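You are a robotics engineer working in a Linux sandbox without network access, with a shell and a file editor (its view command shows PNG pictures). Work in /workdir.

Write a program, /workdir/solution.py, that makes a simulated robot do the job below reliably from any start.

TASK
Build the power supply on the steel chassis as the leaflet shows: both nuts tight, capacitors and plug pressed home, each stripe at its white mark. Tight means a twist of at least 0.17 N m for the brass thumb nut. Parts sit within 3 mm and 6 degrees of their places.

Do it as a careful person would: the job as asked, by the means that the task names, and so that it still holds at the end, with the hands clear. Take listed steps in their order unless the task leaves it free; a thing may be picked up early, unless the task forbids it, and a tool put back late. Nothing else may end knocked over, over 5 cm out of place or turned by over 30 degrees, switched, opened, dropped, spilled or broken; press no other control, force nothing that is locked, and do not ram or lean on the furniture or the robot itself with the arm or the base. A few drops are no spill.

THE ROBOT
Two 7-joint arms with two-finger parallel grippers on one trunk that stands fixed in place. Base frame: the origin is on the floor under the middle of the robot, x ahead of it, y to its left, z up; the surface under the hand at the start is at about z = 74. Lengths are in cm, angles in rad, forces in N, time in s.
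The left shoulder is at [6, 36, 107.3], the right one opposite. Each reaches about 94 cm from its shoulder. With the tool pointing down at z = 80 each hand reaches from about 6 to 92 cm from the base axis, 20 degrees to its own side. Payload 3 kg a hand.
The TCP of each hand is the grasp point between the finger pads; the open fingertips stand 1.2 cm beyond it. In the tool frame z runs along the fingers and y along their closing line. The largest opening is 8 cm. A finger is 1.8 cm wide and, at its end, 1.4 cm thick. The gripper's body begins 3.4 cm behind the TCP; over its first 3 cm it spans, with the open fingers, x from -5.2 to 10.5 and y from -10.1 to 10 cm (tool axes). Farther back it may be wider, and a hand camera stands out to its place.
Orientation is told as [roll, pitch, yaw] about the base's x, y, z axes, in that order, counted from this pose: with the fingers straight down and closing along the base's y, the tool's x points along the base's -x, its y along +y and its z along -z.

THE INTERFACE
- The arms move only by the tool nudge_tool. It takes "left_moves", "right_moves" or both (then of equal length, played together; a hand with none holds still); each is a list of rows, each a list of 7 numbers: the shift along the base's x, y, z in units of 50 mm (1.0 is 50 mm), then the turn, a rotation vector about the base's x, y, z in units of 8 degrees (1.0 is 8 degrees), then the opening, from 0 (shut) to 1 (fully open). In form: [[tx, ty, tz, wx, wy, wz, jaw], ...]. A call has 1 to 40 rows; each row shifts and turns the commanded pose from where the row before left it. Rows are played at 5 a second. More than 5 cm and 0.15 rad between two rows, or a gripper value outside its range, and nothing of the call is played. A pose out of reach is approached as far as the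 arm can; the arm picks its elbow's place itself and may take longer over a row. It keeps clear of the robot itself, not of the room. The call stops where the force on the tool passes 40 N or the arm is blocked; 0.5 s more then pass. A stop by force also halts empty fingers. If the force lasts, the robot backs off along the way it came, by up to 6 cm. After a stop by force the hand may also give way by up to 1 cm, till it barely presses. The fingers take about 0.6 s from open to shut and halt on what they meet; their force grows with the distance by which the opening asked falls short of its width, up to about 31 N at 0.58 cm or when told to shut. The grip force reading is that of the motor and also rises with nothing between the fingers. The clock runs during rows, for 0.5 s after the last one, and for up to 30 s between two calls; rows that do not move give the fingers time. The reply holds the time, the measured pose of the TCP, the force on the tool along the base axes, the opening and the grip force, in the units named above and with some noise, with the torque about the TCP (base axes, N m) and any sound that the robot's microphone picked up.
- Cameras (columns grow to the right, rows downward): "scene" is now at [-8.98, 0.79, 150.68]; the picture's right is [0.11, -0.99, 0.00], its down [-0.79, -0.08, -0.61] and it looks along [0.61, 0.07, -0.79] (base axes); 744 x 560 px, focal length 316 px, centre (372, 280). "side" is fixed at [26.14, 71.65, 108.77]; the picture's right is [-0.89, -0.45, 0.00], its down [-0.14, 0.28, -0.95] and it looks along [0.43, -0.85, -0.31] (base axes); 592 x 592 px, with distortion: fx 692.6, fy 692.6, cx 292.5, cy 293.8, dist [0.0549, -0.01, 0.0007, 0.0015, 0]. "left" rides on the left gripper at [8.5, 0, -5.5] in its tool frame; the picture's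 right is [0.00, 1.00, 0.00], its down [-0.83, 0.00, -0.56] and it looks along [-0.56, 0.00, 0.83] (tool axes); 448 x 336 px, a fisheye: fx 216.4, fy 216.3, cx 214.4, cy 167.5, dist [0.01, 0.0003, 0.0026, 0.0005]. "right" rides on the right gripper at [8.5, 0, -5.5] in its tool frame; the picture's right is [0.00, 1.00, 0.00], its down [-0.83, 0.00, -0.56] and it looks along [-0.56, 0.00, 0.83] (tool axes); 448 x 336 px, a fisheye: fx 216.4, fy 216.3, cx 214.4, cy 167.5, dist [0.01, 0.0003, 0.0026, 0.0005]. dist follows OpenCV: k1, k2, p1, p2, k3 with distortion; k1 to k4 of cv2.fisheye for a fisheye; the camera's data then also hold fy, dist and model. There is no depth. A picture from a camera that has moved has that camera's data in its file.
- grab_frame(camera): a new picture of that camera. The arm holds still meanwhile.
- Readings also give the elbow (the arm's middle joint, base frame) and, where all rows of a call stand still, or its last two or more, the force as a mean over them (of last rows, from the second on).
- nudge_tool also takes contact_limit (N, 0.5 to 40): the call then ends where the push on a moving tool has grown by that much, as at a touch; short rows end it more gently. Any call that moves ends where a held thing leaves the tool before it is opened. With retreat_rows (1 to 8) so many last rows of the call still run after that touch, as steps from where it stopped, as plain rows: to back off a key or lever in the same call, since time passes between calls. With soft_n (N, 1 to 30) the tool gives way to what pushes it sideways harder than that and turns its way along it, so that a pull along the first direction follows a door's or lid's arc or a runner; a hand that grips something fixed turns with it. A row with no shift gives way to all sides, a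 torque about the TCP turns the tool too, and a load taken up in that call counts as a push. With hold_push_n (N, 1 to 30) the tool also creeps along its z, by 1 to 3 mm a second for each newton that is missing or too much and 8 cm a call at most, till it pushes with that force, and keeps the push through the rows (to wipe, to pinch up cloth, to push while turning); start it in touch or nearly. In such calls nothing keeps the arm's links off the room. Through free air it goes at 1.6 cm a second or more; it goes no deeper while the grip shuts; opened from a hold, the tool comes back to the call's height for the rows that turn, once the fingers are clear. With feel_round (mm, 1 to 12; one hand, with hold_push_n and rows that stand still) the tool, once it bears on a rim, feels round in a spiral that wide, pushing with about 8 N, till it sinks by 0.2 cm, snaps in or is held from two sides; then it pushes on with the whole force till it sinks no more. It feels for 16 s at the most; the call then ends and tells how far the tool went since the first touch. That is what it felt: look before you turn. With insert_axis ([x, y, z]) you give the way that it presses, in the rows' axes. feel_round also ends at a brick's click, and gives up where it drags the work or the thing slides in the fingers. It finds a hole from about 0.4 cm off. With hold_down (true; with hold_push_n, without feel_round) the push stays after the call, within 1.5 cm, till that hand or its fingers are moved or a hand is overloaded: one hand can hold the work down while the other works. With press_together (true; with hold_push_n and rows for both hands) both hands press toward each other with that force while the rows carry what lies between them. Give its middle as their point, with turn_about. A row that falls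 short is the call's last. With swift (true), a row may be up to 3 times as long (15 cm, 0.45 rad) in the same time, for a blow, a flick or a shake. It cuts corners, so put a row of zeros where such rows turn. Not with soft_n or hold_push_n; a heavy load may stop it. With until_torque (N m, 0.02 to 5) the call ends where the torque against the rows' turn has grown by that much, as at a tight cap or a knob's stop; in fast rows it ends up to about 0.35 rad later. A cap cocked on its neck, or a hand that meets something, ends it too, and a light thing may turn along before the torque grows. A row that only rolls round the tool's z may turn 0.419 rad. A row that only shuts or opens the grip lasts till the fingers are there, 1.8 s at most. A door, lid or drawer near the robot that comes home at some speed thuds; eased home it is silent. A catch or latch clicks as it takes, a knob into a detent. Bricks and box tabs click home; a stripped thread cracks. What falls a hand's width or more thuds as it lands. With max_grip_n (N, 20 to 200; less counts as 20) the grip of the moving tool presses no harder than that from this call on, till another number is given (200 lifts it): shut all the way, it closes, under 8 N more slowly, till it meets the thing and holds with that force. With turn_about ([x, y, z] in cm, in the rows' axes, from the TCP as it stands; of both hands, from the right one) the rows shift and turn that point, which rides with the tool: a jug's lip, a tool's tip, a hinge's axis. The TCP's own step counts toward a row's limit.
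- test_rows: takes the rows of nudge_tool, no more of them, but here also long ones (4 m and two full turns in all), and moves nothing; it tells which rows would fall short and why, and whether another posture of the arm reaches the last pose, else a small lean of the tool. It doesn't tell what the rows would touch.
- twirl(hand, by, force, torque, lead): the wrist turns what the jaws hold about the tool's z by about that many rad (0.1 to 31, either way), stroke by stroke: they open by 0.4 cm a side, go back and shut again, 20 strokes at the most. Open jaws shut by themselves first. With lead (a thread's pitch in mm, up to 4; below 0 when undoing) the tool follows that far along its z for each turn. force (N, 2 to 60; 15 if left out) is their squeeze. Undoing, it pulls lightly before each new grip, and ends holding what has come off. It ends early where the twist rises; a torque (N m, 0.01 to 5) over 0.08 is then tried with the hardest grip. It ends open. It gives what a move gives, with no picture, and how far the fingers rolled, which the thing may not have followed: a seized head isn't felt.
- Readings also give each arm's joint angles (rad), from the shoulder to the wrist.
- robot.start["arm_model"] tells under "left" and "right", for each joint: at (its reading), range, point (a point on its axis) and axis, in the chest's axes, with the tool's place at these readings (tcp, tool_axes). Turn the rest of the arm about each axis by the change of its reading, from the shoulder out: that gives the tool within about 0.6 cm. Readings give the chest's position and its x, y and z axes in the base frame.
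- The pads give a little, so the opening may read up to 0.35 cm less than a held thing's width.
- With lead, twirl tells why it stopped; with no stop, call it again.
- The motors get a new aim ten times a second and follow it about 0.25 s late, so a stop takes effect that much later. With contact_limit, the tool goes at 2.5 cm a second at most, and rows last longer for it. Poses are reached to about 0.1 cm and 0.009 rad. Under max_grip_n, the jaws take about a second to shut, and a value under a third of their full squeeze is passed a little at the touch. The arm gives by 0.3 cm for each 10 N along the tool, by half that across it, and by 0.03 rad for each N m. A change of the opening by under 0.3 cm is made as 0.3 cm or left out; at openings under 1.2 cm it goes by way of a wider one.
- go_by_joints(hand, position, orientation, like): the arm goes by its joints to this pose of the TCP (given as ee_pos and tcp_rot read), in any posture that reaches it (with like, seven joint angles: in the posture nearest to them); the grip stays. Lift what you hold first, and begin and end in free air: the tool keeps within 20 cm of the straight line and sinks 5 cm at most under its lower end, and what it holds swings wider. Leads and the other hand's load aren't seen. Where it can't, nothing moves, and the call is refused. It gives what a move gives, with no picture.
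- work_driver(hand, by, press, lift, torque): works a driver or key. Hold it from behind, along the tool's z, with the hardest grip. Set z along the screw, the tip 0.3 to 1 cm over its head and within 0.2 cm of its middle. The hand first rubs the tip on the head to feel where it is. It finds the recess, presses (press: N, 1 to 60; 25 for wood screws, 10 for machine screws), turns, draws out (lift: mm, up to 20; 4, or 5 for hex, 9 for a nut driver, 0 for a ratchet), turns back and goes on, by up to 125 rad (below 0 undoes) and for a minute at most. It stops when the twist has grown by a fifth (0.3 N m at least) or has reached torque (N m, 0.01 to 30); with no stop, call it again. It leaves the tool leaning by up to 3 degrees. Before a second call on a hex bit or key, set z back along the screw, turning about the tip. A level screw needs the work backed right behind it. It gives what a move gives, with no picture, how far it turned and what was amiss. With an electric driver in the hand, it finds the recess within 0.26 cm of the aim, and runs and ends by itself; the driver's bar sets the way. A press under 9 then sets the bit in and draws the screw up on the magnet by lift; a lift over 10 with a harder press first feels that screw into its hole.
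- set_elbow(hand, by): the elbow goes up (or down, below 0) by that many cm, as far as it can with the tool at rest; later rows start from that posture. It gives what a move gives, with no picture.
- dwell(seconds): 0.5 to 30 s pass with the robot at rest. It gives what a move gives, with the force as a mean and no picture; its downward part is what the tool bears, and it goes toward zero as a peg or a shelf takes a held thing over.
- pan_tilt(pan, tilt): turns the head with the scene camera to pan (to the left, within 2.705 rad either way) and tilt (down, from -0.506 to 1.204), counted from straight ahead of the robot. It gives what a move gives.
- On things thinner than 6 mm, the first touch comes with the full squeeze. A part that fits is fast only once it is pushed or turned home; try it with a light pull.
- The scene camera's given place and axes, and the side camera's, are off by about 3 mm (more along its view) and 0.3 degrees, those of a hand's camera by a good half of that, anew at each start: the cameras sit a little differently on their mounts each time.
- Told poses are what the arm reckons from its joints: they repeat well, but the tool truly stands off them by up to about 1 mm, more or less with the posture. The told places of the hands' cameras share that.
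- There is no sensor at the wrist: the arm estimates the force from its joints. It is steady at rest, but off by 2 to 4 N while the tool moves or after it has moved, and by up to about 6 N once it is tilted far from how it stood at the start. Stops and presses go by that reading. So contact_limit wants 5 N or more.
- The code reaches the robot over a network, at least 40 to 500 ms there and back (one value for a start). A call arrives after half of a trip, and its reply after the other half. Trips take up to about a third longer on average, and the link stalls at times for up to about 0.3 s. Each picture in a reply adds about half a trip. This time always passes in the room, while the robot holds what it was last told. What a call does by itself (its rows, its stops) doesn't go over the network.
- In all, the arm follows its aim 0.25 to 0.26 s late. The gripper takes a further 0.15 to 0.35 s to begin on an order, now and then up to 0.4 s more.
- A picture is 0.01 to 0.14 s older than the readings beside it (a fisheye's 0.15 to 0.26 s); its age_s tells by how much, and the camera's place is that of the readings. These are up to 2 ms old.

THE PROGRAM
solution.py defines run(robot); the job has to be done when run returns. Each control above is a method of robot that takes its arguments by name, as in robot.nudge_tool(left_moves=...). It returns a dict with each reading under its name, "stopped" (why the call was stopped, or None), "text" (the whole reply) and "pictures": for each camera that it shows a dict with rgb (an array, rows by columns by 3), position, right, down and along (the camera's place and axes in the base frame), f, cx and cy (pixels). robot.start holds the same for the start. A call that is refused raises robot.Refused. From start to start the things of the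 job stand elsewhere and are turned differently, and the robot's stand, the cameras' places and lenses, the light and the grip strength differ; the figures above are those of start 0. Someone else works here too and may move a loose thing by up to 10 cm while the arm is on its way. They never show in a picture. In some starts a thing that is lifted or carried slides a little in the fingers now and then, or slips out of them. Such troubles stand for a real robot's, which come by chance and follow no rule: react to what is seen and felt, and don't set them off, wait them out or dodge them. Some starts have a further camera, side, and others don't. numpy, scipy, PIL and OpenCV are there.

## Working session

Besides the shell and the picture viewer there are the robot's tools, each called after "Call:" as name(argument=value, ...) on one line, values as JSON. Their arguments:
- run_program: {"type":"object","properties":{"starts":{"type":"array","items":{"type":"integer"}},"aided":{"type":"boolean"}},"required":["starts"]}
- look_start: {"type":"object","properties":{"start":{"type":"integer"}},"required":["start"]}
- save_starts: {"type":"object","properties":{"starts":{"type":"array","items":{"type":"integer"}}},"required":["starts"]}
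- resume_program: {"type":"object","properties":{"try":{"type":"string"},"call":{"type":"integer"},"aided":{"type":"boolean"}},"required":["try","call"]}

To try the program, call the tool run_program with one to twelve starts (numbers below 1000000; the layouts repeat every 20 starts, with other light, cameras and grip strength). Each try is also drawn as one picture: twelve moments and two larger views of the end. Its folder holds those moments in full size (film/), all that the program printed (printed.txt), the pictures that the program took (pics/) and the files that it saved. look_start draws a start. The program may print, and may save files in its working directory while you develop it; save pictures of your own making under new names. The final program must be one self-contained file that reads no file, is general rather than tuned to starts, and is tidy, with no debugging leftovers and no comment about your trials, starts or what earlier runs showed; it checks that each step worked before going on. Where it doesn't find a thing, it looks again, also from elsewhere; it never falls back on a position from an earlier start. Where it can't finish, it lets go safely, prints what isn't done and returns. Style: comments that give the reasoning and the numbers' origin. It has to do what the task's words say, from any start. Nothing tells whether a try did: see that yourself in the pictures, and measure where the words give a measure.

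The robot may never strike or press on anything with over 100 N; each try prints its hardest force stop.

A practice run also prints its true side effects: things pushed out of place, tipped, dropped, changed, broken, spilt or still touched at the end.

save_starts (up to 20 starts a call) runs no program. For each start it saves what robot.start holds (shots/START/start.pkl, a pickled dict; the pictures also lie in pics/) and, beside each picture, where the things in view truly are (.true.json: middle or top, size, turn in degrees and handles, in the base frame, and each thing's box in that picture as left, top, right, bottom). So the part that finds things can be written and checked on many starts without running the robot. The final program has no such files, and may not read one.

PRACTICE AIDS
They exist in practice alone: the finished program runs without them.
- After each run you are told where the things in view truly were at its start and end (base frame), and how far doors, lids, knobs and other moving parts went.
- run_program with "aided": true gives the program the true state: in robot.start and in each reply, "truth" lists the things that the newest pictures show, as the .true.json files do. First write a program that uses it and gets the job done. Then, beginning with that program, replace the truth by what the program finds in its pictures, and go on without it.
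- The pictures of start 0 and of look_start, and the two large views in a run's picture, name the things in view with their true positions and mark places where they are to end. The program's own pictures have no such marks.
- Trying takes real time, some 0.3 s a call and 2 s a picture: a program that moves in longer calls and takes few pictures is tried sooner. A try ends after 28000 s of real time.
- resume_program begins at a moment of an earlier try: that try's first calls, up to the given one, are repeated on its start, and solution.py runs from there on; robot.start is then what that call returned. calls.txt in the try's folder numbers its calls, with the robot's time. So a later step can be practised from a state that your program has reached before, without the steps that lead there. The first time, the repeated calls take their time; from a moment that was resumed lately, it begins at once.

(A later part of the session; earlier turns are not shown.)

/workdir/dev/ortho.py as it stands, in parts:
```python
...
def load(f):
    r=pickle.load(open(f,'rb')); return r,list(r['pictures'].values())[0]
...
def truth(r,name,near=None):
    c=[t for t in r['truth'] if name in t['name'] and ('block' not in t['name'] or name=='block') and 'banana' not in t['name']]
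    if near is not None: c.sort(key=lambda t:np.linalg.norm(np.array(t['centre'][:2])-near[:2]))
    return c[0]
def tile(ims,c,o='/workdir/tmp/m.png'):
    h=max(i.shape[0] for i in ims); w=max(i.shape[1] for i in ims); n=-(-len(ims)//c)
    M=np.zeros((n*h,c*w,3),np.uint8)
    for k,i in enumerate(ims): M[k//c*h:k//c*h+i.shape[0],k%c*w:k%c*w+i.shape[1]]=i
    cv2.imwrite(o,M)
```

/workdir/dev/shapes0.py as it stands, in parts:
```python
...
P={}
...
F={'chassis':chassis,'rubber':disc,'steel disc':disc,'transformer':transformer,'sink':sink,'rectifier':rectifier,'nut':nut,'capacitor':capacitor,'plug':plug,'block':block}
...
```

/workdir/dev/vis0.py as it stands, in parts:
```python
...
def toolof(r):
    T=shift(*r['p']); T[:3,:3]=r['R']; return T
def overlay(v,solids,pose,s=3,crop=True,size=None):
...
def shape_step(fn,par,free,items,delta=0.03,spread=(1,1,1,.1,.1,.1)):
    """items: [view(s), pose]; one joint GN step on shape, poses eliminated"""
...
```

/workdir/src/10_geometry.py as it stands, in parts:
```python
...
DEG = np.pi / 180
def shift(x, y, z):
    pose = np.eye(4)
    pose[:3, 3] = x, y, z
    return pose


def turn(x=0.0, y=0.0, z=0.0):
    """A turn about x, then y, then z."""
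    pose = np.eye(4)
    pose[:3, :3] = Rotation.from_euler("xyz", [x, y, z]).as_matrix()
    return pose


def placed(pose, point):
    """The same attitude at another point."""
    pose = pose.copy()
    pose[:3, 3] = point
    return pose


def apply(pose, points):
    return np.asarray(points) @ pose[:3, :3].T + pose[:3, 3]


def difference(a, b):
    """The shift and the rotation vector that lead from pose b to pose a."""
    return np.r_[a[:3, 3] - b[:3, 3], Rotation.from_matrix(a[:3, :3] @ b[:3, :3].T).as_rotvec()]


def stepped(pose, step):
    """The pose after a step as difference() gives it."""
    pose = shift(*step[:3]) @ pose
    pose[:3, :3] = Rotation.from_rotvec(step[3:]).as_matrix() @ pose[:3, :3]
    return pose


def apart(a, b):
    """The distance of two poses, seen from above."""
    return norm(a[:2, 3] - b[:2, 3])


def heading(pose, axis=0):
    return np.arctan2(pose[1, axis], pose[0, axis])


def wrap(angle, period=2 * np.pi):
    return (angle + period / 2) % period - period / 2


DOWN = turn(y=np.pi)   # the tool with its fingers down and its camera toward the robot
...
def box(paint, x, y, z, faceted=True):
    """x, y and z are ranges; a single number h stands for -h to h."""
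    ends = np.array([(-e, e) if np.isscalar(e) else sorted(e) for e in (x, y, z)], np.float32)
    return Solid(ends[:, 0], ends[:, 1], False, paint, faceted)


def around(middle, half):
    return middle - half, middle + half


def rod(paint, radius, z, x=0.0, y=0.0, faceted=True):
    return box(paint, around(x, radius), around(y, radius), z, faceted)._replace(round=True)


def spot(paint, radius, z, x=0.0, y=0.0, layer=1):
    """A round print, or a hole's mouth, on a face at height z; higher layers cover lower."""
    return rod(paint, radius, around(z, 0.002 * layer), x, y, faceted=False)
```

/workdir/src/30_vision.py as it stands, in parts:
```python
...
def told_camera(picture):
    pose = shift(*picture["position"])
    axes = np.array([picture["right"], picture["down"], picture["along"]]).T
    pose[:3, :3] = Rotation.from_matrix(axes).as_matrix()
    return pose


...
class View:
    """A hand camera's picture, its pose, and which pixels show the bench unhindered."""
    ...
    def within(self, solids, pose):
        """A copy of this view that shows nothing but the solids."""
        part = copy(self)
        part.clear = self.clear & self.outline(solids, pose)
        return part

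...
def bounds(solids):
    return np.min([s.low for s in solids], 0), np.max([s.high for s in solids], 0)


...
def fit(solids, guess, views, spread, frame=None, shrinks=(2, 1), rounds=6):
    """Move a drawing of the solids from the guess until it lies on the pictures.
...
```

View /workdir/start0/pics/000_scene.png

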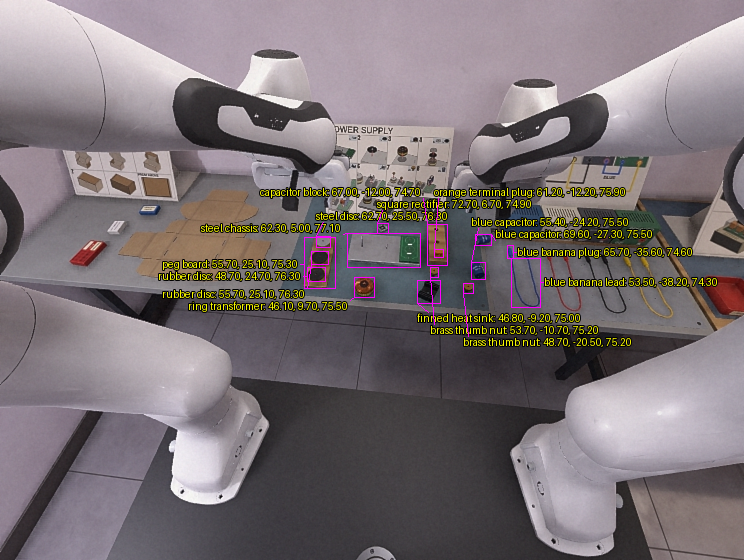

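View /workdir/start0/pics/000_side.png

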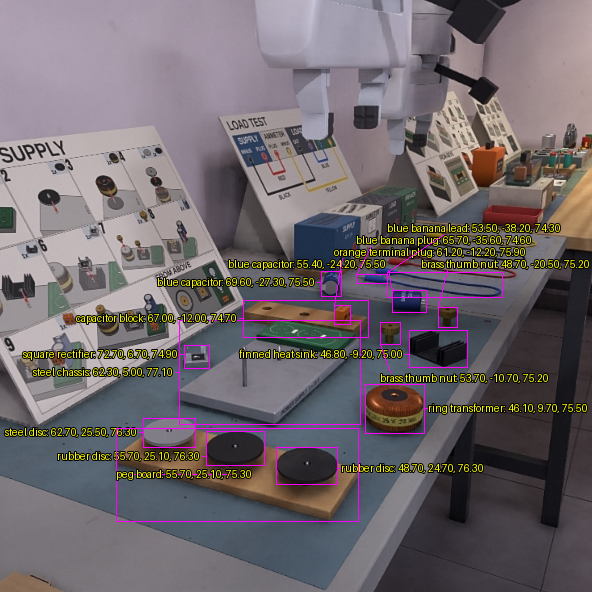

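```bash
cd /workdir && python3 - <<'E'
import pickle,json
r=pickle.load(open('runs/005_start0/cal_l1.pkl','rb'))
for t in r['truth']: print(t)
print(r['read']['text'])
print({k:(v if k!='rgb' else 0) for k,v in r['pictures']['left'].items()})
s=pickle.load(open('shots/0/start.pkl','rb'))
print(s.keys()); print(json.dumps(s['arm_model'],default=lambda a:a.tolist()))
E
```

```text
{'name': 'steel chassis', 'centre': [62.3, 5.0, 77.1], 'size': [23.0, 12.0, 6.2], 'yaw': -90.0, 'tilt': 0, 'foot_top_z': [74.0, 80.2]}
{'name': 'rubber disc', 'centre': [48.7, 24.7, 76.3], 'size': [5.2, 5.2, 0.3], 'yaw': 93.0, 'tilt': 0, 'foot_top_z': [76.2, 76.5]}
{'name': 'rubber disc', 'centre': [55.7, 25.1, 76.3], 'size': [5.2, 5.2, 0.3], 'yaw': 93.0, 'tilt': 0, 'foot_top_z': [76.2, 76.5]}
{'name': 'steel disc', 'centre': [62.7, 25.5, 76.3], 'size': [4.8, 4.8, 0.3], 'yaw': 93.0, 'tilt': 0, 'foot_top_z': [76.2, 76.5]}
{'name': 'ring transformer', 'centre': [46.1, 9.7, 75.5], 'size': [5.8, 5.8, 3.0], 'yaw': 179.0, 'tilt': 0, 'foot_top_z': [74.0, 77.0]}
{'name': 'finned heat sink', 'centre': [46.8, -9.2, 75.0], 'size': [5.7, 4.4, 2.1], 'yaw': -24.0, 'tilt': 0, 'foot_top_z': [74.0, 76.1]}
{'name': 'square rectifier', 'centre': [72.7, 6.7, 74.9], 'size': [2.9, 2.9, 1.8], 'yaw': -143.0, 'tilt': 0, 'foot_top_z': [74.0, 75.8]}
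{'name': 'brass thumb nut', 'centre': [53.7, -10.7, 75.2], 'size': [2.5, 2.5, 2.4], 'yaw': -25.0, 'tilt': 0, 'foot_top_z': [74.0, 76.4]}
{'name': 'brass thumb nut', 'centre': [48.7, -20.5, 75.2], 'size': [2.5, 2.5, 2.4], 'yaw': 108.0, 'tilt': 0, 'foot_top_z': [74.0, 76.4]}
{'name': 'blue capacitor', 'centre': [69.6, -27.3, 75.5], 'size': [3.0, 3.0, 4.8], 'yaw': -69.0, 'tilt': 90, 'foot_top_z': [74.0, 77.0]}
{'name': 'blue capacitor', 'centre': [55.4, -24.2, 75.5], 'size': [3.0, 3.0, 4.8], 'yaw': -167.0, 'tilt': 90, 'foot_top_z': [74.0, 77.0]}
{'name': 'orange terminal plug', 'centre': [61.2, -12.2, 75.9], 'size': [2.4, 1.4, 2.5], 'yaw': 92.0, 'tilt': 0, 'foot_top_z': [74.7, 77.2]}
{'name': 'capacitor block', 'centre': [67.0, -12.0, 74.7], 'size': [5.6, 17.0, 1.4], 'yaw': -88.0, 'tilt': 0, 'foot_top_z': [74.0, 75.4]}
{'name': 'peg board', 'centre': [55.7, 25.1, 75.3], 'size': [7.0, 21.0, 2.6], 'yaw': -87.0, 'tilt': 0, 'foot_top_z': [74.0, 76.6]}
{'name': 'leaflet', 'centre': [87.5, 6.7, 87.3], 'size': [42.0, 19.3, 26.5], 'yaw': -89.0, 'tilt': 0, 'foot_top_z': [74.0, 100.5]}
{'name': 'blue banana lead', 'centre': [53.5, -38.2, 74.3], 'corners': [[45.8, -36.6, 74.2], [45.8, -40.5, 74.2], [63.1, -40.8, 74.6], [63.1, -35.6, 74.6]], 'top_z': 74.6}
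time: 21.5
left_ee_pos: [62.33, 5.01, 84.96]
left_tcp_rot: [0.004, -0.004, -0.506]
left_wrist_force: [-0.3, 1.2, -1.5]
left_moment: [-0.16, -0.04, 0.04]
left_width: 7.99
left_grasp_force: 0.1
left_joint angles: [0.152, 0.614, 0.377, 1.847, -0.326, 0.738, 0.204]
left_elbow: [29.71, 29.3, 128.69]
right_ee_pos: [41.94, -40.06, 96.95]
right_tcp_rot: [0.0, 0.002, 0.002]
right_wrist_force: [-1.2, 0.4, -0.1]
right_moment: [0.11, 0.16, 0.12]
right_width: 7.99
right_grasp_force: 0.0
right_joint angles: [-0.084, -0.417, -0.03, 2.789, -0.017, 0.77, -0.101]
right_elbow: [0.72, -35.81, 139.48]
left joints allow a turn about the tool's z of: [4.189, -2.618]
chest position: [-0.01, 0.0, 107.28]
chest axes: [[1.0, 0.0, 0.0], [0.0, 1.0, 0.0], [0.0, 0.0, 1.0]]
head pan, tilt: [0.106, 0.916]
{'position': array([54.84,  9.16, 90.42]), 'right': array([0.4822, 0.876 , 0.004 ]), 'down': array([ 0.7211, -0.3995,  0.5661]), 'along': array([ 0.4975, -0.2701, -0.8244]), 'f': 216.4, 'cx': 214.4, 'cy': 167.5, 'fy': 216.3, 'dist': array([0.01  , 0.0003, 0.0026, 0.0005]), 'model': 'fisheye', 'age_s': 0.188, 'rgb': 0}
dict_keys(['stopped', 'text', 'time', 'left_ee_pos', 'left_tcp_rot', 'left_wrist_force', 'left_moment', 'left_width', 'left_grasp_force', 'left_joint angles', 'left_elbow', 'right_ee_pos', 'right_tcp_rot', 'right_wrist_force', 'right_moment', 'right_width', 'right_grasp_force', 'right_joint angles', 'right_elbow', 'chest position', 'chest axes', 'head pan, tilt', 'pictures', 'arm_model'])
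{"left": {"at": [0.17715, -0.32166, 0.14469, 2.46266, 0.05376, 0.99746, 0.28588], "range": [[-2.86234, 2.86234], [-1.72788, 1.72788], [-2.86234, 2.86234], [0.10472, 3.03687], [-2.86234, 2.86234], [-0.57596, 3.12414], [-3.64774, 2.07694]], "point": [[6.0, 36.0, 0.0], [6.0, 36.0, 0.0], [-3.83, 37.76, 29.98], [3.58, 35.22, 32.56], [38.71, 24.46, 18.68], [38.71, 24.46, 18.68], [47.16, 21.98, 7.98]], "axis": [[0.0, 0.0, -1.0], [0.1763, 0.9843, 0.0], [0.3112, -0.0557, -0.9487], [0.3092, 0.9499, 0.0456], [-0.8065, 0.2365, 0.5419], [0.2816, 0.9595, 0.0005], [-0.0007, -0.0003, 1.0]], "slides": [false, false, false, false, false, false, false], "tcp": [47.17, 21.99, -2.02], "tool_axes": [[-1.0, -0.0003, -0.0007], [-0.0003, 1.0, 0.0003], [0.0007, 0.0003, -1.0]]}, "right": {"at": [0.19303, 0.00977, 0.1028, 2.27102, -0.00209, 0.86202, 0.29548], "range": [[-2.86234, 2.86234], [-1.72788, 1.72788], [-2.86234, 2.86234], [0.10472, 3.03687], [-2.86234, 2.86234], [-0.57596, 3.12414], [-3.64774, 2.07694]], "point": [[6.0, -36.0, 0.0], [6.0, -36.0, 0.0], [6.3, -35.94, 31.6], [14.19, -33.54, 31.52], [47.19, -23.46, 12.75], [47.19, -23.46, 12.75], [55.6, -20.89, 2.04]], "axis": [[0.0, 0.0, 1.0], [-0.1919, 0.9814, 0.0], [0.0095, 0.0019, 1.0], [-0.2916, 0.9565, 0.001], [0.7253, 0.2218, -0.6517], [-0.2929, 0.9561, -0.0006], [-0.0007, -0.0009, -1.0]], "slides": [false, false, false, false, false, false, false], "tcp": [55.59, -20.9, -7.96], "tool_axes": [[-1.0, -0.0018, 0.0007], [-0.0018, 1.0, -0.0009], [-0.0007, -0.0009, -1.0]]}}
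```

```bash
cd /workdir && ls runs/005_start9 runs/006_start10 | head -100; cat dev/pk2png.py
```

```text
runs/005_start9:
block_r8.pkl
cal_l0.pkl
cal_l1.pkl
cal_l2.pkl
cal_l3.pkl
cal_l4.pkl
cal_l5.pkl
cal_r0.pkl
cal_r1.pkl
cal_r2.pkl
cal_r3.pkl
cal_r4.pkl
cal_r5.pkl
calls.txt
capacitor_r5.pkl
capacitor_r6.pkl
disc_l0.pkl
disc_l1.pkl
disc_l2.pkl
film
film.png
nut_r3.pkl
nut_r4.pkl
pics
plug_r7.pkl
printed.txt
rectifier_r2.pkl
sink_r1.pkl
solution.py
survey_l0.pkl
survey_l1.pkl
survey_l4.pkl
survey_l5.pkl
survey_r0.pkl
survey_r1.pkl
survey_r2.pkl
survey_r3.pkl
transformer_r0.pkl
v

runs/006_start10:
cal_r0.pkl
cal_r1.pkl
cal_r2.pkl
cal_r3.pkl
cal_r4.pkl
cal_r5.pkl
calls.txt
film
film.png
low_board.pkl
low_capacitor10.pkl
low_capacitor9.pkl
low_disc1.pkl
low_nut7.pkl
low_nut8.pkl
low_plug11.pkl
low_rectifier6.pkl
low_s1.pkl
low_s2.pkl
low_sink5.pkl
low_transformer4.pkl
pics
printed.txt
solution.py
v
import sys,pickle,glob,cv2,os
d=sys.argv[1]; os.makedirs(d+'/v',exist_ok=True)
for f in glob.glob(d+'/*.pkl'):
    r=pickle.load(open(f,'rb'))
    if not isinstance(r,dict) or 'pictures' not in r: continue
    for p in r['pictures'].values(): cv2.imwrite(d+'/v/'+os.path.basename(f)[:-4]+'.png',p['rgb'][...,::-1])
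```

```bash
cd /workdir && cat > tmp/c10.py <<'E'
exec(open('/workdir/dev/vis0.py').read())
cal=pickle.load(open('tmp/mounts.pk','rb'))
ims=[]
P['capacitor'].update(h=4.2,pin=.6,lid=1.17); P['plug'].update(x=1.185,y=.68,h=1.76,pin=.68)
for name,key,free in [('capacitor','capacitor','r h lid sw pin tab s2 s3 e'),('plug','plug','x y h pin e0 e1 ew sr')][int(sys.argv[1])::2]:
    par=P[name]; fn=F[name]; S=fn(**par); items=[]
    for f in sorted(glob.glob(f'runs/005*/{key}_*.pkl')+glob.glob(f'runs/006*/low_{key}*.pkl')):
        r,p=load(f); k=(os.path.dirname(f),list(r['pictures'])[0][0])
        v=View(p,toolof(r),cal[k][0],r['width'])
        try: t=truth(r,key,r['p'] if 'low' not in f else p['position']+10*p['along'])
        except IndexError: continue
        c=np.array(t['centre'])+[0,0,cal[k][1]-.2]; lo,hi=bounds(S); mid=(lo[2]+hi[2])/2
        if not t['tilt']: mid=t['centre'][2]-75.4
        best=None
        for sg in ((1,-1) if t['tilt'] else (1,)):
          for roll in (np.arange(0,360,45) if key=='capacitor' and t['tilt'] else (0,180)):
            g=shift(*c)@turn(z=t['yaw']*DEG)@turn(x=sg*t['tilt']*DEG)@turn(z=roll*DEG)@shift(0,0,-mid)
            gs=[g]+([shift(*c)@turn(z=t['yaw']*DEG+np.pi/2)@turn(x=sg*t['tilt']*DEG)@turn(z=roll*DEG)@shift(0,0,-mid)] if t['tilt'] else [])
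            for j,g in enumerate(gs):
              sp=[.3,.3,.025,.002,.002,.05]
              x=fit(S,g,[v],sp,shrinks=(2,),rounds=3)
              if best is None or x.gain>best[0].gain: best=(x,g,sg,roll,j)
        x,g=best[:2]
        if key=='capacitor' and t['tilt']:
            x=fit(S,x.pose,[v],[.1,.1,.1,.01,.01,.5],frame=x.pose@shift(0,0,2))
            g=x.pose
        x=fit(S,x.pose,[v],sp)
        print(f,t['tilt'],t['yaw'],best[2:],round(x.share,2),'stripe up',-x.pose[2,1].round(2))
        if x.share>.25: items.append([[v],x.pose,g,sp])
    free=free.split()
    for i in range(5): ds,sg=shape_step(fn,par,free,items)
    print(name,len(items),{k:round(par[k],3) for k in free},sg)
    S=fn(**par); print('  ',np.round([fit(S,it[1],it[0],sp,shrinks=(1,)).share for it in items],2),np.mean([difference(it[1],it[2]) for it in items],0))
    ims+=[overlay(it[0][0],S,it[1],3 if key=='plug' else 2,size=80 if key=='plug' else 120) for it in items]
tile(ims,5,f'tmp/m{sys.argv[1]}.png')
E
python3 tmp/c10.py 0 > tmp/a0.txt 2>&1 & python3 tmp/c10.py 1 > tmp/a1.txt 2>&1; wait; cat tmp/a0.txt tmp/a1.txt
```

```text
runs/005_start0/capacitor_r3.pkl 90 -69.0 (-1, np.int64(45), 1) 0.27 stripe up 0.69
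runs/005_start0/capacitor_r4.pkl 90 -167.0 (-1, np.int64(270), 1) 0.38 stripe up -0.07
runs/005_start12/capacitor_r3.pkl 90 -155.0 (-1, np.int64(270), 1) 0.36 stripe up -0.01
runs/005_start12/capacitor_r4.pkl 0 86.0 (1, 180, 0) 0.61 stripe up 0.0
runs/005_start15/capacitor_r2.pkl 90 -141.0 (-1, np.int64(270), 1) 0.41 stripe up -0.0
runs/005_start15/capacitor_r3.pkl 90 -68.0 (-1, np.int64(45), 1) 0.3 stripe up 0.66
runs/005_start4/capacitor_r3.pkl 0 92.0 (1, 180, 0) 0.66 stripe up -0.0
runs/005_start4/capacitor_r4.pkl 90 123.0 (-1, np.int64(90), 1) 0.42 stripe up -0.06
runs/005_start6/capacitor_r5.pkl 0 89.0 (1, 180, 0) 0.6 stripe up 0.0
runs/005_start6/capacitor_r6.pkl 0 89.0 (1, 180, 0) 0.6 stripe up 0.0
runs/005_start9/capacitor_r5.pkl 90 80.0 (-1, np.int64(90), 1) 0.4 stripe up -0.02
runs/005_start9/capacitor_r6.pkl 90 -139.0 (-1, np.int64(90), 1) 0.38 stripe up 0.04
runs/006_start10/low_capacitor10.pkl 0 87.0 (1, 180, 0) 0.65 stripe up 0.0
runs/006_start10/low_capacitor9.pkl 90 21.0 (-1, np.int64(90), 1) 0.68 stripe up -0.02
capacitor 14 {'r': 1.488, 'h': 4.195, 'lid': 1.168, 'sw': 0.467, 'pin': 0.594, 'tab': 0.79, 's2': 0.8, 's3': 0.19, 'e': 0.154} [0.003 0.008 0.003 0.009 0.017 0.011 0.004 0.01  0.009]
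   [0.28 0.38 0.36 0.69 0.4  0.29 0.72 0.41 0.68 0.69 0.39 0.37 0.65 0.7 ] [0.022 0.007 0.    0.    0.    0.   ]
runs/005_start0/plug_r5.pkl 0 92.0 (1, 180, 0) 0.73 stripe up -0.0
runs/005_start12/plug_r5.pkl 90 5.0 (1, 180, 0) 0.81 stripe up 1.0
runs/005_start15/plug_r4.pkl 90 -179.0 (1, 180, 0) 0.79 stripe up 1.0
runs/005_start4/plug_r5.pkl 90 107.0 (1, 180, 0) 0.84 stripe up 1.0
runs/005_start6/plug_r7.pkl 90 -117.0 (1, 180, 0) 0.75 stripe up 1.0
runs/005_start9/plug_r7.pkl 90 -125.0 (1, 180, 0) 0.74 stripe up 1.0
runs/006_start10/low_plug11.pkl 90 -16.0 (1, 180, 0) 0.71 stripe up 1.0
plug 7 {'x': 1.183, 'y': 0.671, 'h': 1.788, 'pin': 0.691, 'e0': 0.534, 'e1': 1.026, 'ew': 0.177, 'sr': 0.165} [0.004 0.005 0.008 0.026 0.011 0.011 0.006 0.011]
   [0.73 0.81 0.81 0.83 0.78 0.79 0.72] [-0.01   0.011 -0.002 -0.    -0.     0.   ]
```

View /workdir/tmp/m0.png

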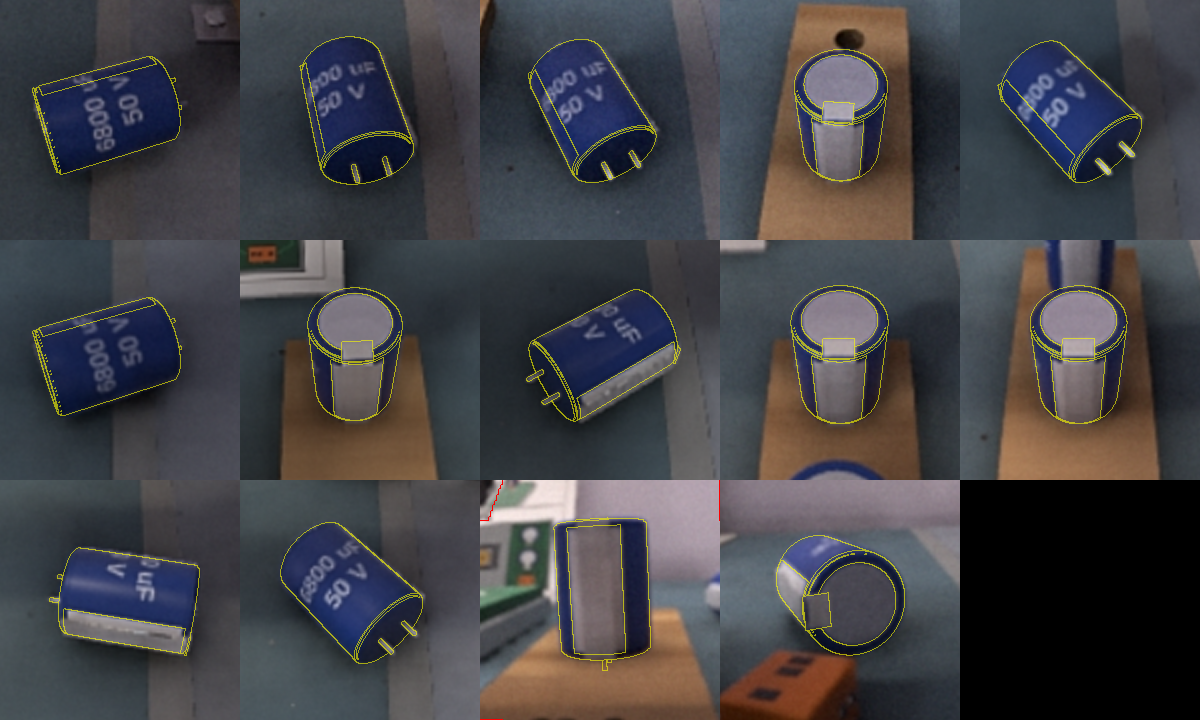

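View /workdir/tmp/m1.png

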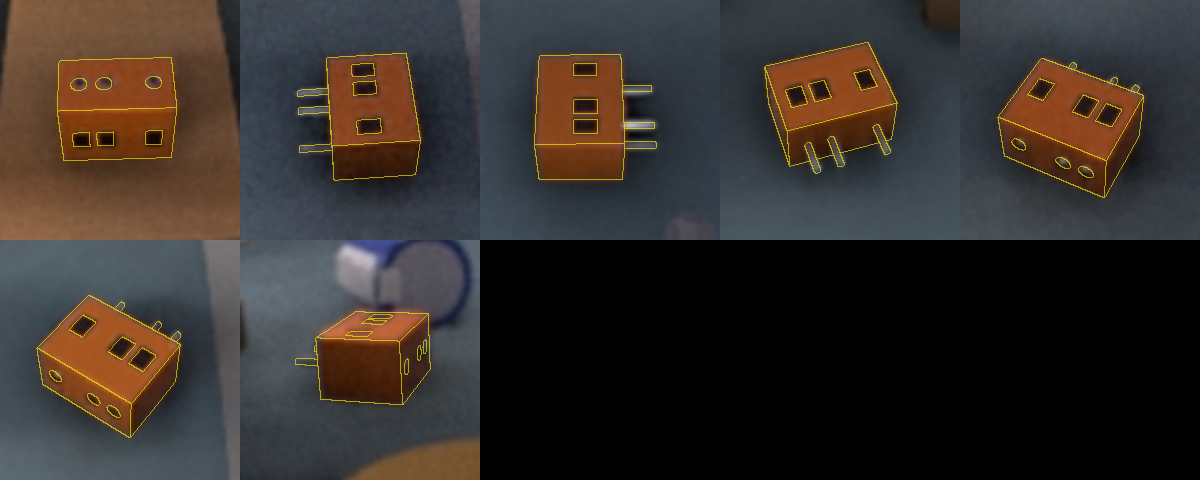

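```bash
cd /workdir && cat > src/20_shapes.py <<'E'

# ---------------------------------------------------------------------------- shapes
# The kit's sizes, as measured in close pictures. Each part's origin is the middle of its foot.

PLATE_TOP, BOARD_TOP, BLOCK_TOP = 1.6, 2.4, 1.4
LONG_STUD, SHORT_STUD = (-7.4, 0, 6.2), (0.6, 0, 3.4)    # their tips, on the chassis
BOARD = shift(8, 0, BOARD_TOP)
CAPACITOR_SEATS, PLUG_SEAT = (3.5, -0.5), -4.3            # along the board's y
CAPACITOR_RESTS, PLUG_REST = (0.0, 6.0), -5.8             # along the wooden block's y
PLUG_PINS = -0.762, -0.254, 0.762                         # 5.08 mm pitch; the gap is the key


def board_print():
    """The flat marks on the circuit board, in the board's axes."""
    flat = around(0, 0.002)
    solids = [box("track", around(x, 0.115), (-3.7, 5), flat, False) for x in (-2.5, 2.5)]
    holes = [(x, PLUG_SEAT) for x in PLUG_PINS]
    for y in CAPACITOR_SEATS:
        solids += [spot("ring", 1.565, 0, y=y), spot("inside", 1.505, 0, y=y, layer=2),
                   box("white", 0.62, around(y - 1.85, 0.215), flat, False)]
        holes += [(0, y - 0.5), (0, y + 0.5)]
    for x, y in holes:
        solids += [spot("pad", 0.223, 0, x, y, layer=3), spot("hole", 0.143, 0, x, y, layer=4)]
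    return solids


def chassis_solids():
    """The plate's edges are bevelled; this is the sharp box that looks most like it."""
    return [box("steel", 11.41, 5.92, (0.4, 1.57)), box("green", (4.89, 11.1), 5.6, (1.57, BOARD_TOP)),
            *(rod(f"stud {x}", 0.24, (1.57, z), x, faceted=False)
              for x, _, z in (LONG_STUD, SHORT_STUD))]


def block_solids():
    return [box("wood", 2.8, 8.5, (0, BLOCK_TOP)),
            *(spot(f"rest {y}", 0.735, BLOCK_TOP, y=y) for y in CAPACITOR_RESTS),
            *(spot("holes", 0.205, BLOCK_TOP, x, PLUG_REST) for x in PLUG_PINS)]


def disc_solids(radius):
    return [rod("disc", radius, (0, 0.29)), spot("hole", 0.29, 0.29)]


def transformer_solids():
    """The winding's rounded edge is drawn in steps."""
    edge, height = 0.68, 3.0
    steps = [(2.21 + edge * np.cos(angle), edge * (1 - np.sin(angle)))
             for angle in np.radians([10, 30, 45, 60, 75, 90])]
    return [*(rod("copper", radius, (z, height - z), faceted=False) for radius, z in steps),
            rod("tape", 2.91, (1.05, 2.02), faceted=False), spot("core", 1.34, height),
            spot("eye", 0.47, height, layer=2), spot("hole", 0.23, height, layer=3)]


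def sink_solids():
    return [box("base", 2.84, 2.195, (0, 0.21)), spot("hole", 0.35, 0.21),
            *(box("fin", around(side * x, 0.07), 2.2, (0, 2.06))
              for side in (-1, 1) for x in (1.68, 2.22, 2.78))]


def rectifier_solids():
    top, tabs = 0.865, (0.865, 1.87)
    solids = [box("case", 1.42, 1.42, (0, top)), box("core", 0.945, 0.945, around(top, 0.002), False),
              spot("eye", 0.41, top, layer=2), spot("hole", 0.33, top, layer=3)]
    for side in (-1, 1):
        solids += [box("tab", (side * 0.6, side * 1.24), around(side, 0.04), tabs),
                   box("tab", around(-side, 0.04), (side * 0.6, side * 1.24), tabs)]
    return solids


def nut_solids():
    return [rod("head", 1.266, (1.48, 2.4)), rod("shank", 0.51, (0, 1.48)), spot("hole", 0.257, 2.4)]


def capacitor_solids():
    """The stripe faces -y, as the white marks lie; it is drawn as a thinner rod that peeps out."""
    return [rod("sleeve", 1.49, (0.08, 4.12)), rod("sleeve", 1.41, (0, 4.2)), spot("lid", 1.17, 4.2),
            rod("stripe", 1.35, (0.19, 4.01), y=-0.17, faceted=False),
            box("tab", 0.465, (-0.79, -1.49), around(4.2, 0.02), False),
            *(rod("pin", 0.07, (-0.6, 0), y=y, faceted=False) for y in (-0.5, 0.5))]


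def plug_solids():
    """The wire entries face -y, off the board's edge."""
    solids = [box("body", 1.183, 0.671, (0, 1.79))]
    for x in PLUG_PINS:
        solids += [rod("pin", 0.07, (-0.69, 0), x, faceted=False), spot("screw", 0.165, 1.79, x),
                   box("entry", around(x, 0.177), around(-0.671, 0.002), (0.535, 1.025), False)]
    return solids


def gripper_solids(opening):
    """Palm and fingers in the tool's axes."""
    solids = [box("palm", 2.3, 10.2, (-3.3, -12))]
    for side in (-1, 1):
        face = side * opening / 2
        solids += [box("pad", 0.95, (face - side * 0.05, face + side * 1.5), (-0.8, 1.22)),
                   box("neck", 1.05, (face + side * 0.2, face + side * 2.2), (-0.6, -1.8)),
                   box("root", 1.1, (face + side * 0.2, face + side * 2.8), (-1.5, -3.4))]
    return solids
E
cat > src/40_arm.py <<'E'

# ---------------------------------------------------------------------------- the arms

def attitude(yaw, lean=0.0, roll=0.0):
    """The tool turned about the vertical and leaning about its closing line."""
    return turn(z=yaw) @ turn(x=roll) @ turn(y=lean) @ DOWN


class Chain:
    """An arm's joints, to foresee how it will stand at a pose."""

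    def __init__(self, start, side):
        model = start["arm_model"][side]
        chest = shift(*start["chest position"])
        chest[:3, :3] = np.transpose(start["chest axes"])
        self.rest, self.limits = np.array(model["at"]), np.array(model["range"])
        self.points = apply(chest, model["point"])
        self.axes = model["axis"] @ chest[:3, :3].T
        tool = shift(*model["tcp"])
        tool[:3, :3] = Rotation.from_matrix(np.transpose(model["tool_axes"])).as_matrix()
        self.tool = chest @ tool

    def forward(self, joints):
        """The tool's pose, and a point on each joint with its axis."""
        turns = Rotation.from_rotvec(self.axes * (joints - self.rest)[:, None]).as_matrix()
        moved, points, axes = np.eye(4), [], []
        for point, axis, rotation in zip(self.points, self.axes, turns):
            points.append(apply(moved, point))
            axes.append(moved[:3, :3] @ axis)
            moved[:3, :3] = moved[:3, :3] @ rotation
            moved[:3, 3] = points[-1] - moved[:3, :3] @ point
        return moved @ self.tool, np.array(points), np.array(axes)

    def follow(self, joints, poses):
        """The joints after passing through the poses with the least motion, or None."""
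        scale = np.array([0.03] * 3 + [1] * 3)      # a radian counts as much as a link's length
        for pose in [*poses, *poses[-1:] * 4]:
            tool, points, axes = self.forward(joints)
            miss = scale * difference(pose, tool)
            effect = scale * np.hstack([np.cross(axes, tool[:3, 3] - points), axes])
            joints = joints + effect @ np.linalg.solve(effect.T @ effect + 1e-3 * np.eye(6), miss)
        return joints if norm(miss) < 0.01 else None

    def middle_yaw(self, pose):
        """The tool's yaw at this place that has the last joint in the middle of its range."""
        def bearing(tool):
            x, y, _ = tool[:3, 3] - self.points[0]
            return np.arctan2(y, x)
        slack = (self.limits[6].mean() - self.rest[6]) * np.sign(self.axes[6, 2])
        return wrap(heading(self.tool, 1) - np.pi / 2) + bearing(pose) - bearing(self.tool) + slack

    def coordinates(self, pose):
        """Place, yaw, lean and roll; the yaw is counted so that it never passes the wrist's stop."""
        yaw, roll, lean = Rotation.from_matrix((pose @ DOWN)[:3, :3]).as_euler("ZXY")
        middle = self.middle_yaw(pose)
        return np.r_[pose[:3, 3], middle + wrap(yaw - middle), lean, roll]

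    def line(self, start, end, stride, swing=0.13):
        """Poses from start to end, at most stride cm and swing rad apart."""
        start, end = self.coordinates(start), self.coordinates(end)
        count = max(norm((end - start)[:3]) / stride, norm((end - start)[3:]) / swing, 1)
        return [placed(attitude(*step[3:]), step[:3])
                for step in np.linspace(start, end, int(np.ceil(count)) + 1)[1:]]


class Hand:
    """One arm with its gripper and camera."""

    def __init__(self, robot, side):
        self.robot, self.side = robot, side
        self.chain = Chain(robot.start, side)
        self.read(robot.start)
        self.aim, self.jaw = self.pose, FULL_OPENING
        self.mount = inv(self.pose) @ told_camera(robot.start["pictures"][side])

    def read(self, reply):
        position, angles, self.opening, self.force, self.joints = (
            np.array(reply[f"{self.side}_{name}"])
            for name in ("ee_pos", "tcp_rot", "width", "wrist_force", "joint angles"))
        self.pose = shift(*position) @ turn(*angles) @ DOWN
        self.reply = reply
        return reply

    def play(self, poses, **options):
        """Lead the aim through the poses, a row for each. Gives why it stopped early, or None."""
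        unit = np.array([5] * 3 + [8 * DEG] * 3)
        for first in range(0, len(poses), 40):
            rows = []
            for pose in poses[first:first + 40]:
                rows.append([*(difference(pose, self.aim) / unit).tolist(), self.jaw / FULL_OPENING])
                self.aim = pose
            reply = self.read(self.robot.nudge_tool(**{f"{self.side}_moves": rows}, **options))
            if reply["stopped"]:
                self.aim = self.pose
                return reply["stopped"]
        return None

    def move(self, *targets, stride=4.0, rest=0, **options):
        poses = [self.aim]
        for target in targets:
            poses += self.chain.line(poses[-1], target, stride)
        return self.play(poses[1:] + poses[-1:] * rest, **options)

    def settle(self, target, within=0.02):
        """The arm stops up to 1 mm short of its aim: aim past the target by what is missing."""
        for _ in range(4):
            miss = difference(target, self.pose)
            if norm(miss[:3]) < within and norm(miss[3:]) < 0.006:
                break
            self.play([stepped(self.aim, miss)])

    def set_jaws(self, opening, **options):
        self.jaw = float(np.clip(opening, 0, FULL_OPENING))
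        self.play([self.aim] * 2, **options)

    def look(self):
        picture = self.robot.grab_frame(camera=self.side)["pictures"][self.side]
        return View(picture, self.pose, self.mount, self.opening)
E
sed -i 's/^DOWN = turn(y=np.pi) .*/&\nFULL_OPENING = 8.0/' src/10_geometry.py
cat > dev/hooks.py <<'E'

# ---- dev hooks
import pickle, time
np.set_printoptions(precision=3, suppress=True, linewidth=220)
PLAIN = ('time', 'left_', 'right_', 'chest', 'head pan', 'left joints allow', 'right joints allow')
class Spy:
    def __init__(s, robot):
        s._r = robot; s.start = robot.start; s.Refused = robot.Refused; s.n = 0; s.truth = {}; s.log = []; s.last = robot.start; s.pics = 0
        s.note(robot.start); s.log.append(('start', {}, robot.start))
    def note(s, r):
        for t in r.get('truth', []) or []:
            s.truth.setdefault(t['name'], [])
            s.truth[t['name']] = [u for u in s.truth[t['name']] if norm(np.subtract(u['centre'], t['centre'])) > 1] + [t]
        if 'truth' in r: s.fresh = r['truth']
    def __getattr__(s, name):
        f = getattr(s._r, name)
        def call(**k):
            r = f(**k); s.n += 1; s.note(r); s.log.append((name, k, r))
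            if 'left_ee_pos' in r: s.last = r
            if name == 'grab_frame': s.pics += 1
            extra = [l for l in r['text'].split('\n') if l.strip() and not l.startswith(PLAIN)]
            if extra and name not in ('grab_frame',): print(f'   [{s.n} {name} t={r.get("time")}]', r['stopped'], '|', ' / '.join(extra)[:420])
            return r
        return call
    def save(s): pickle.dump(s.log, open('log.pk', 'wb'))
def show(h, tag=''):
    print(f'{tag:14s} #{h.robot.n} t={h.reply["time"]} {h.side[0]} p', h.pose[:3, 3].round(2), 'lag', difference(h.pose, h.aim).round(3), 'F', h.force, 'M', h.reply[h.side + '_moment'], 'w', h.opening, 'g', h.reply[h.side + '_grasp_force'])
E
cat > dev/x1.py <<'E'
from scipy.optimize import least_squares
def tpose(t, z=None):
    return shift(*t['centre'][:2], t['foot_top_z'][0] if z is None else z) @ turn(z=t['yaw'] * DEG)
BOARD_FACE = [box('face', 2.95, (-5.4, 5.45), 0.01)]
def calibrate(h, C):
    B = C @ BOARD; obs = []
    mid = h.chain.middle_yaw(B); sg = 1 if h.side == 'left' else -1
    for yaw, lean in [(120, 0), (45, 0), (45, 25), (45, -25), (-40, 0), (-120, 0)]:
        T = placed(attitude(mid + sg * yaw * DEG, lean * DEG), B[:3, 3] + [0, 0, 7.5])
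        h.move(T, rest=1); v = h.look()
        x = fit(chassis_solids(), C, [v], [.5, .5, .5, .005, .005, .02], shrinks=(4, 2), rounds=4)
        y = fit(board_print(), x.pose @ BOARD, [v.within(BOARD_FACE, x.pose @ BOARD)], [1, 1, 1, .02, .02, .05], rounds=10)
        obs.append((v, y))
    def res(x, raw=False):
        M = stepped(h.mount, x[:6]); Bn = stepped(B, x[6:]); R = []
        for v, y in obs:
            e = difference(v.tool @ M @ inv(v.camera) @ y.pose, Bn)
            cov = inv(y.information + 1e-3 * np.eye(6)) + np.diag([.02] * 3 + [.001] * 3) ** 2
            R.append(e if raw else np.linalg.cholesky(inv(cov)).T @ e)
        return np.array(R) if raw else np.r_[np.ravel(R), x[:6] / ([.3] * 3 + [.003] * 3), x[9:11] / .001]
    s = least_squares(res, np.zeros(12)); print('cal', h.side, s.x, 'rms', res(s.x, True).std(0), [round(y.share, 2) for v, y in obs])
    h.mount = stepped(h.mount, s.x[:6]); s.x[9:11] = 0
    return stepped(B, s.x[6:]) @ inv(BOARD)
def up(T, d): return shift(0, 0, d) @ T
def at(T, z): return placed(T, [T[0, 3], T[1, 3], z])
def best_yaw(h, P, yaws):
    m = h.chain.middle_yaw(P); return min(yaws, key=lambda y: abs(wrap(y - m)))
def pick(h, S, P, gz, width, rel=None, force=200):
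    yaw = best_yaw(h, P, [heading(P) + rel + k * np.pi for k in (0, 1)]) if rel is not None else 0
    G = placed(attitude(yaw), P[:3, 3] + [0, 0, gz]); h.jaw = min(8, width + 2.4)
    h.move(at(h.aim, 88), at(G, 88), up(G, 4), rest=1)
    x = fit(S, P, [h.look()], [.5, .5, .02, 0, 0, .1 if rel is not None else 0]); print('  fit', difference(x.pose, P), round(x.share, 2))
    G = x.pose @ inv(P) @ G; P = x.pose
    h.move(G, stride=.5, contact_limit=8); h.settle(G); show(h, 'at grasp')
    h.set_jaws(0, max_grip_n=force); h.play([h.aim] * 2); show(h, 'shut')
    H = inv(h.pose) @ P
    x = fit(S, P, [h.look()], [.3, .3, .02, 0, 0, .1 if rel is not None else 0]); print('  in hand', difference(inv(h.pose) @ x.pose, H), round(x.share, 2)); H = inv(h.pose) @ x.pose
    h.move(up(h.aim, 1.5), stride=.5); h.move(at(h.aim, 88), rest=1); show(h, 'lifted')
    return H
def inhand(h, S, H, v):
    x = fit(S, h.pose @ H, [v], [.2, .03, .05, .01, .05, .02], frame=h.pose); H2 = inv(h.pose) @ x.pose
    print('  in hand now', difference(H2, H), H2[:3, 3], round(x.share, 2)); return H2
def over(h, S, H, C, seat, yaws, lift):
    Ts = [C @ seat @ turn(z=y) @ inv(H) for y in yaws]
    T = min(Ts, key=lambda T: abs(h.chain.coordinates(T)[3] - h.chain.middle_yaw(T))); goal = T @ H
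    h.move(at(T, 88), up(T, lift + 1.5), rest=1, stride=3); v = h.look(); H = inhand(h, S, H, v)
    T = goal @ inv(H); h.move(up(T, lift + .3), stride=.5); h.settle(up(T, lift + .3)); h.look()
    return T
def run(robot):
    robot = Spy(robot)
    try: main(robot)
    finally: robot.save()
def main(robot):
    L, R = Hand(robot, 'left'), Hand(robot, 'right'); T0 = {k: list(v) for k, v in robot.truth.items()}
    print({k: len(v) for k, v in T0.items()})
    C = tpose(T0['steel chassis'][0]); Cs = {}
    park = {L: placed(DOWN, [42, 40, 97]), R: placed(DOWN, [42, -40, 97])}
    L.move(park[L]); print(robot.test_rows(right_moves=[[-2, 0, -2, 0, 0, 0, 1], [0, 0, 0, 0, 0, 15, 1], [0, 0, 0, 0, 0, 15, 1], [0, 0, 0, 0, 0, 8, 1]]).keys())
    R.move(at(placed(DOWN, C[:3, 3]), 92)); Cs[R] = calibrate(R, C); R.move(at(R.aim, 90), park[R])
    L.move(at(placed(DOWN, C[:3, 3]), 92)); Cs[L] = calibrate(L, C); cur = [L]
    def use(P):
        h = L if P[1, 3] > 3 else R
        if h is not cur[0]: cur[0].move(at(cur[0].aim, 90), park[cur[0]]); cur[0] = h
        return h
    rub = T0['rubber disc']; rnd = np.arange(0, 360, 90) * DEG
    jobs = [(rub[0], disc_solids(2.6), 1.0, 5.2, None, LONG_STUD, 1.6, rnd), (T0['ring transformer'][0], transformer_solids(), 1.8, 5.8, None, LONG_STUD, 1.9, rnd),
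            (rub[1], disc_solids(2.6), 1.0, 5.2, None, LONG_STUD, 4.9, rnd), (T0['steel disc'][0], disc_solids(2.4), 1.1, 4.8, None, LONG_STUD, 5.2, rnd),
            (T0['finned heat sink'][0], sink_solids(), 1.5, 5.7, np.pi / 2, SHORT_STUD, 1.6, [0, np.pi])][:4]
    for t, S, gz, w, rel, stud, z, yaws in jobs:
        print('==', t['name']); P = tpose(t); h = use(P); C = Cs[h]; P = up(P, C[2, 3] - 74)
        H = pick(h, S, P, gz, w, rel, 20 if 'rubber' in t['name'] else 200)
        T = over(h, S, H, C, shift(stud[0], 0, z), yaws, stud[2] - z); show(h, 'over')
        h.move(up(h.aim, -(stud[2] - z + .3)), stride=.25, contact_limit=6); show(h, 'down'); print('  short by', (h.pose[2, 3] - T[2, 3]).round(2))
        if h.pose[2, 3] - T[2, 3] > stud[2] - z - .3:
            h.play([h.aim] * 5, hold_push_n=8, feel_round=4); h.aim = h.pose; show(h, 'felt'); print('  short by', (h.pose[:3, 3] - T[:3, 3]).round(2))
        h.look(); h.set_jaws(w + 1.5); h.move(up(h.aim, 5), stride=1, rest=1); h.look()
        print('  ', [(u['name'], u['centre'], u['tilt']) for u in robot.fresh if apart(tpose(u) if 'yaw' in u else np.eye(4), T) < 3 or 'chassis' in u['name']])
    t = T0['brass thumb nut'][0]; print('== nut'); P = tpose(t); h = use(P); C = Cs[h]; P = up(P, C[2, 3] - 74); S = nut_solids()
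    H = pick(h, S, P, 2.3, 2.5)
    T = over(h, S, H, C, shift(*LONG_STUD), rnd, 0); show(h, 'over')
    h.move(up(h.aim, -.8), stride=.1, contact_limit=5); show(h, 'down'); print('  short by', (h.pose[2, 3] - T[2, 3]).round(2)); h.look()
    for i in range(4):
        r = h.read(robot.twirl(hand=h.side, by=31, torque=.25, lead=.8)); h.aim = h.pose; h.jaw = float(h.opening); show(h, 'twirl'); h.look()
        print('  ', [(u['name'], u['centre'], u['yaw'], u['tilt']) for u in robot.fresh if apart(tpose(u) if 'yaw' in u else np.eye(4), T) < 3 or 'chassis' in u['name']])
    h.set_jaws(5); h.move(up(h.aim, 8))
E
cat src/10_geometry.py src/20_shapes.py src/30_vision.py src/40_arm.py dev/hooks.py dev/x1.py > solution.py; python3 -c "import solution"
```

```text
(no output)
```

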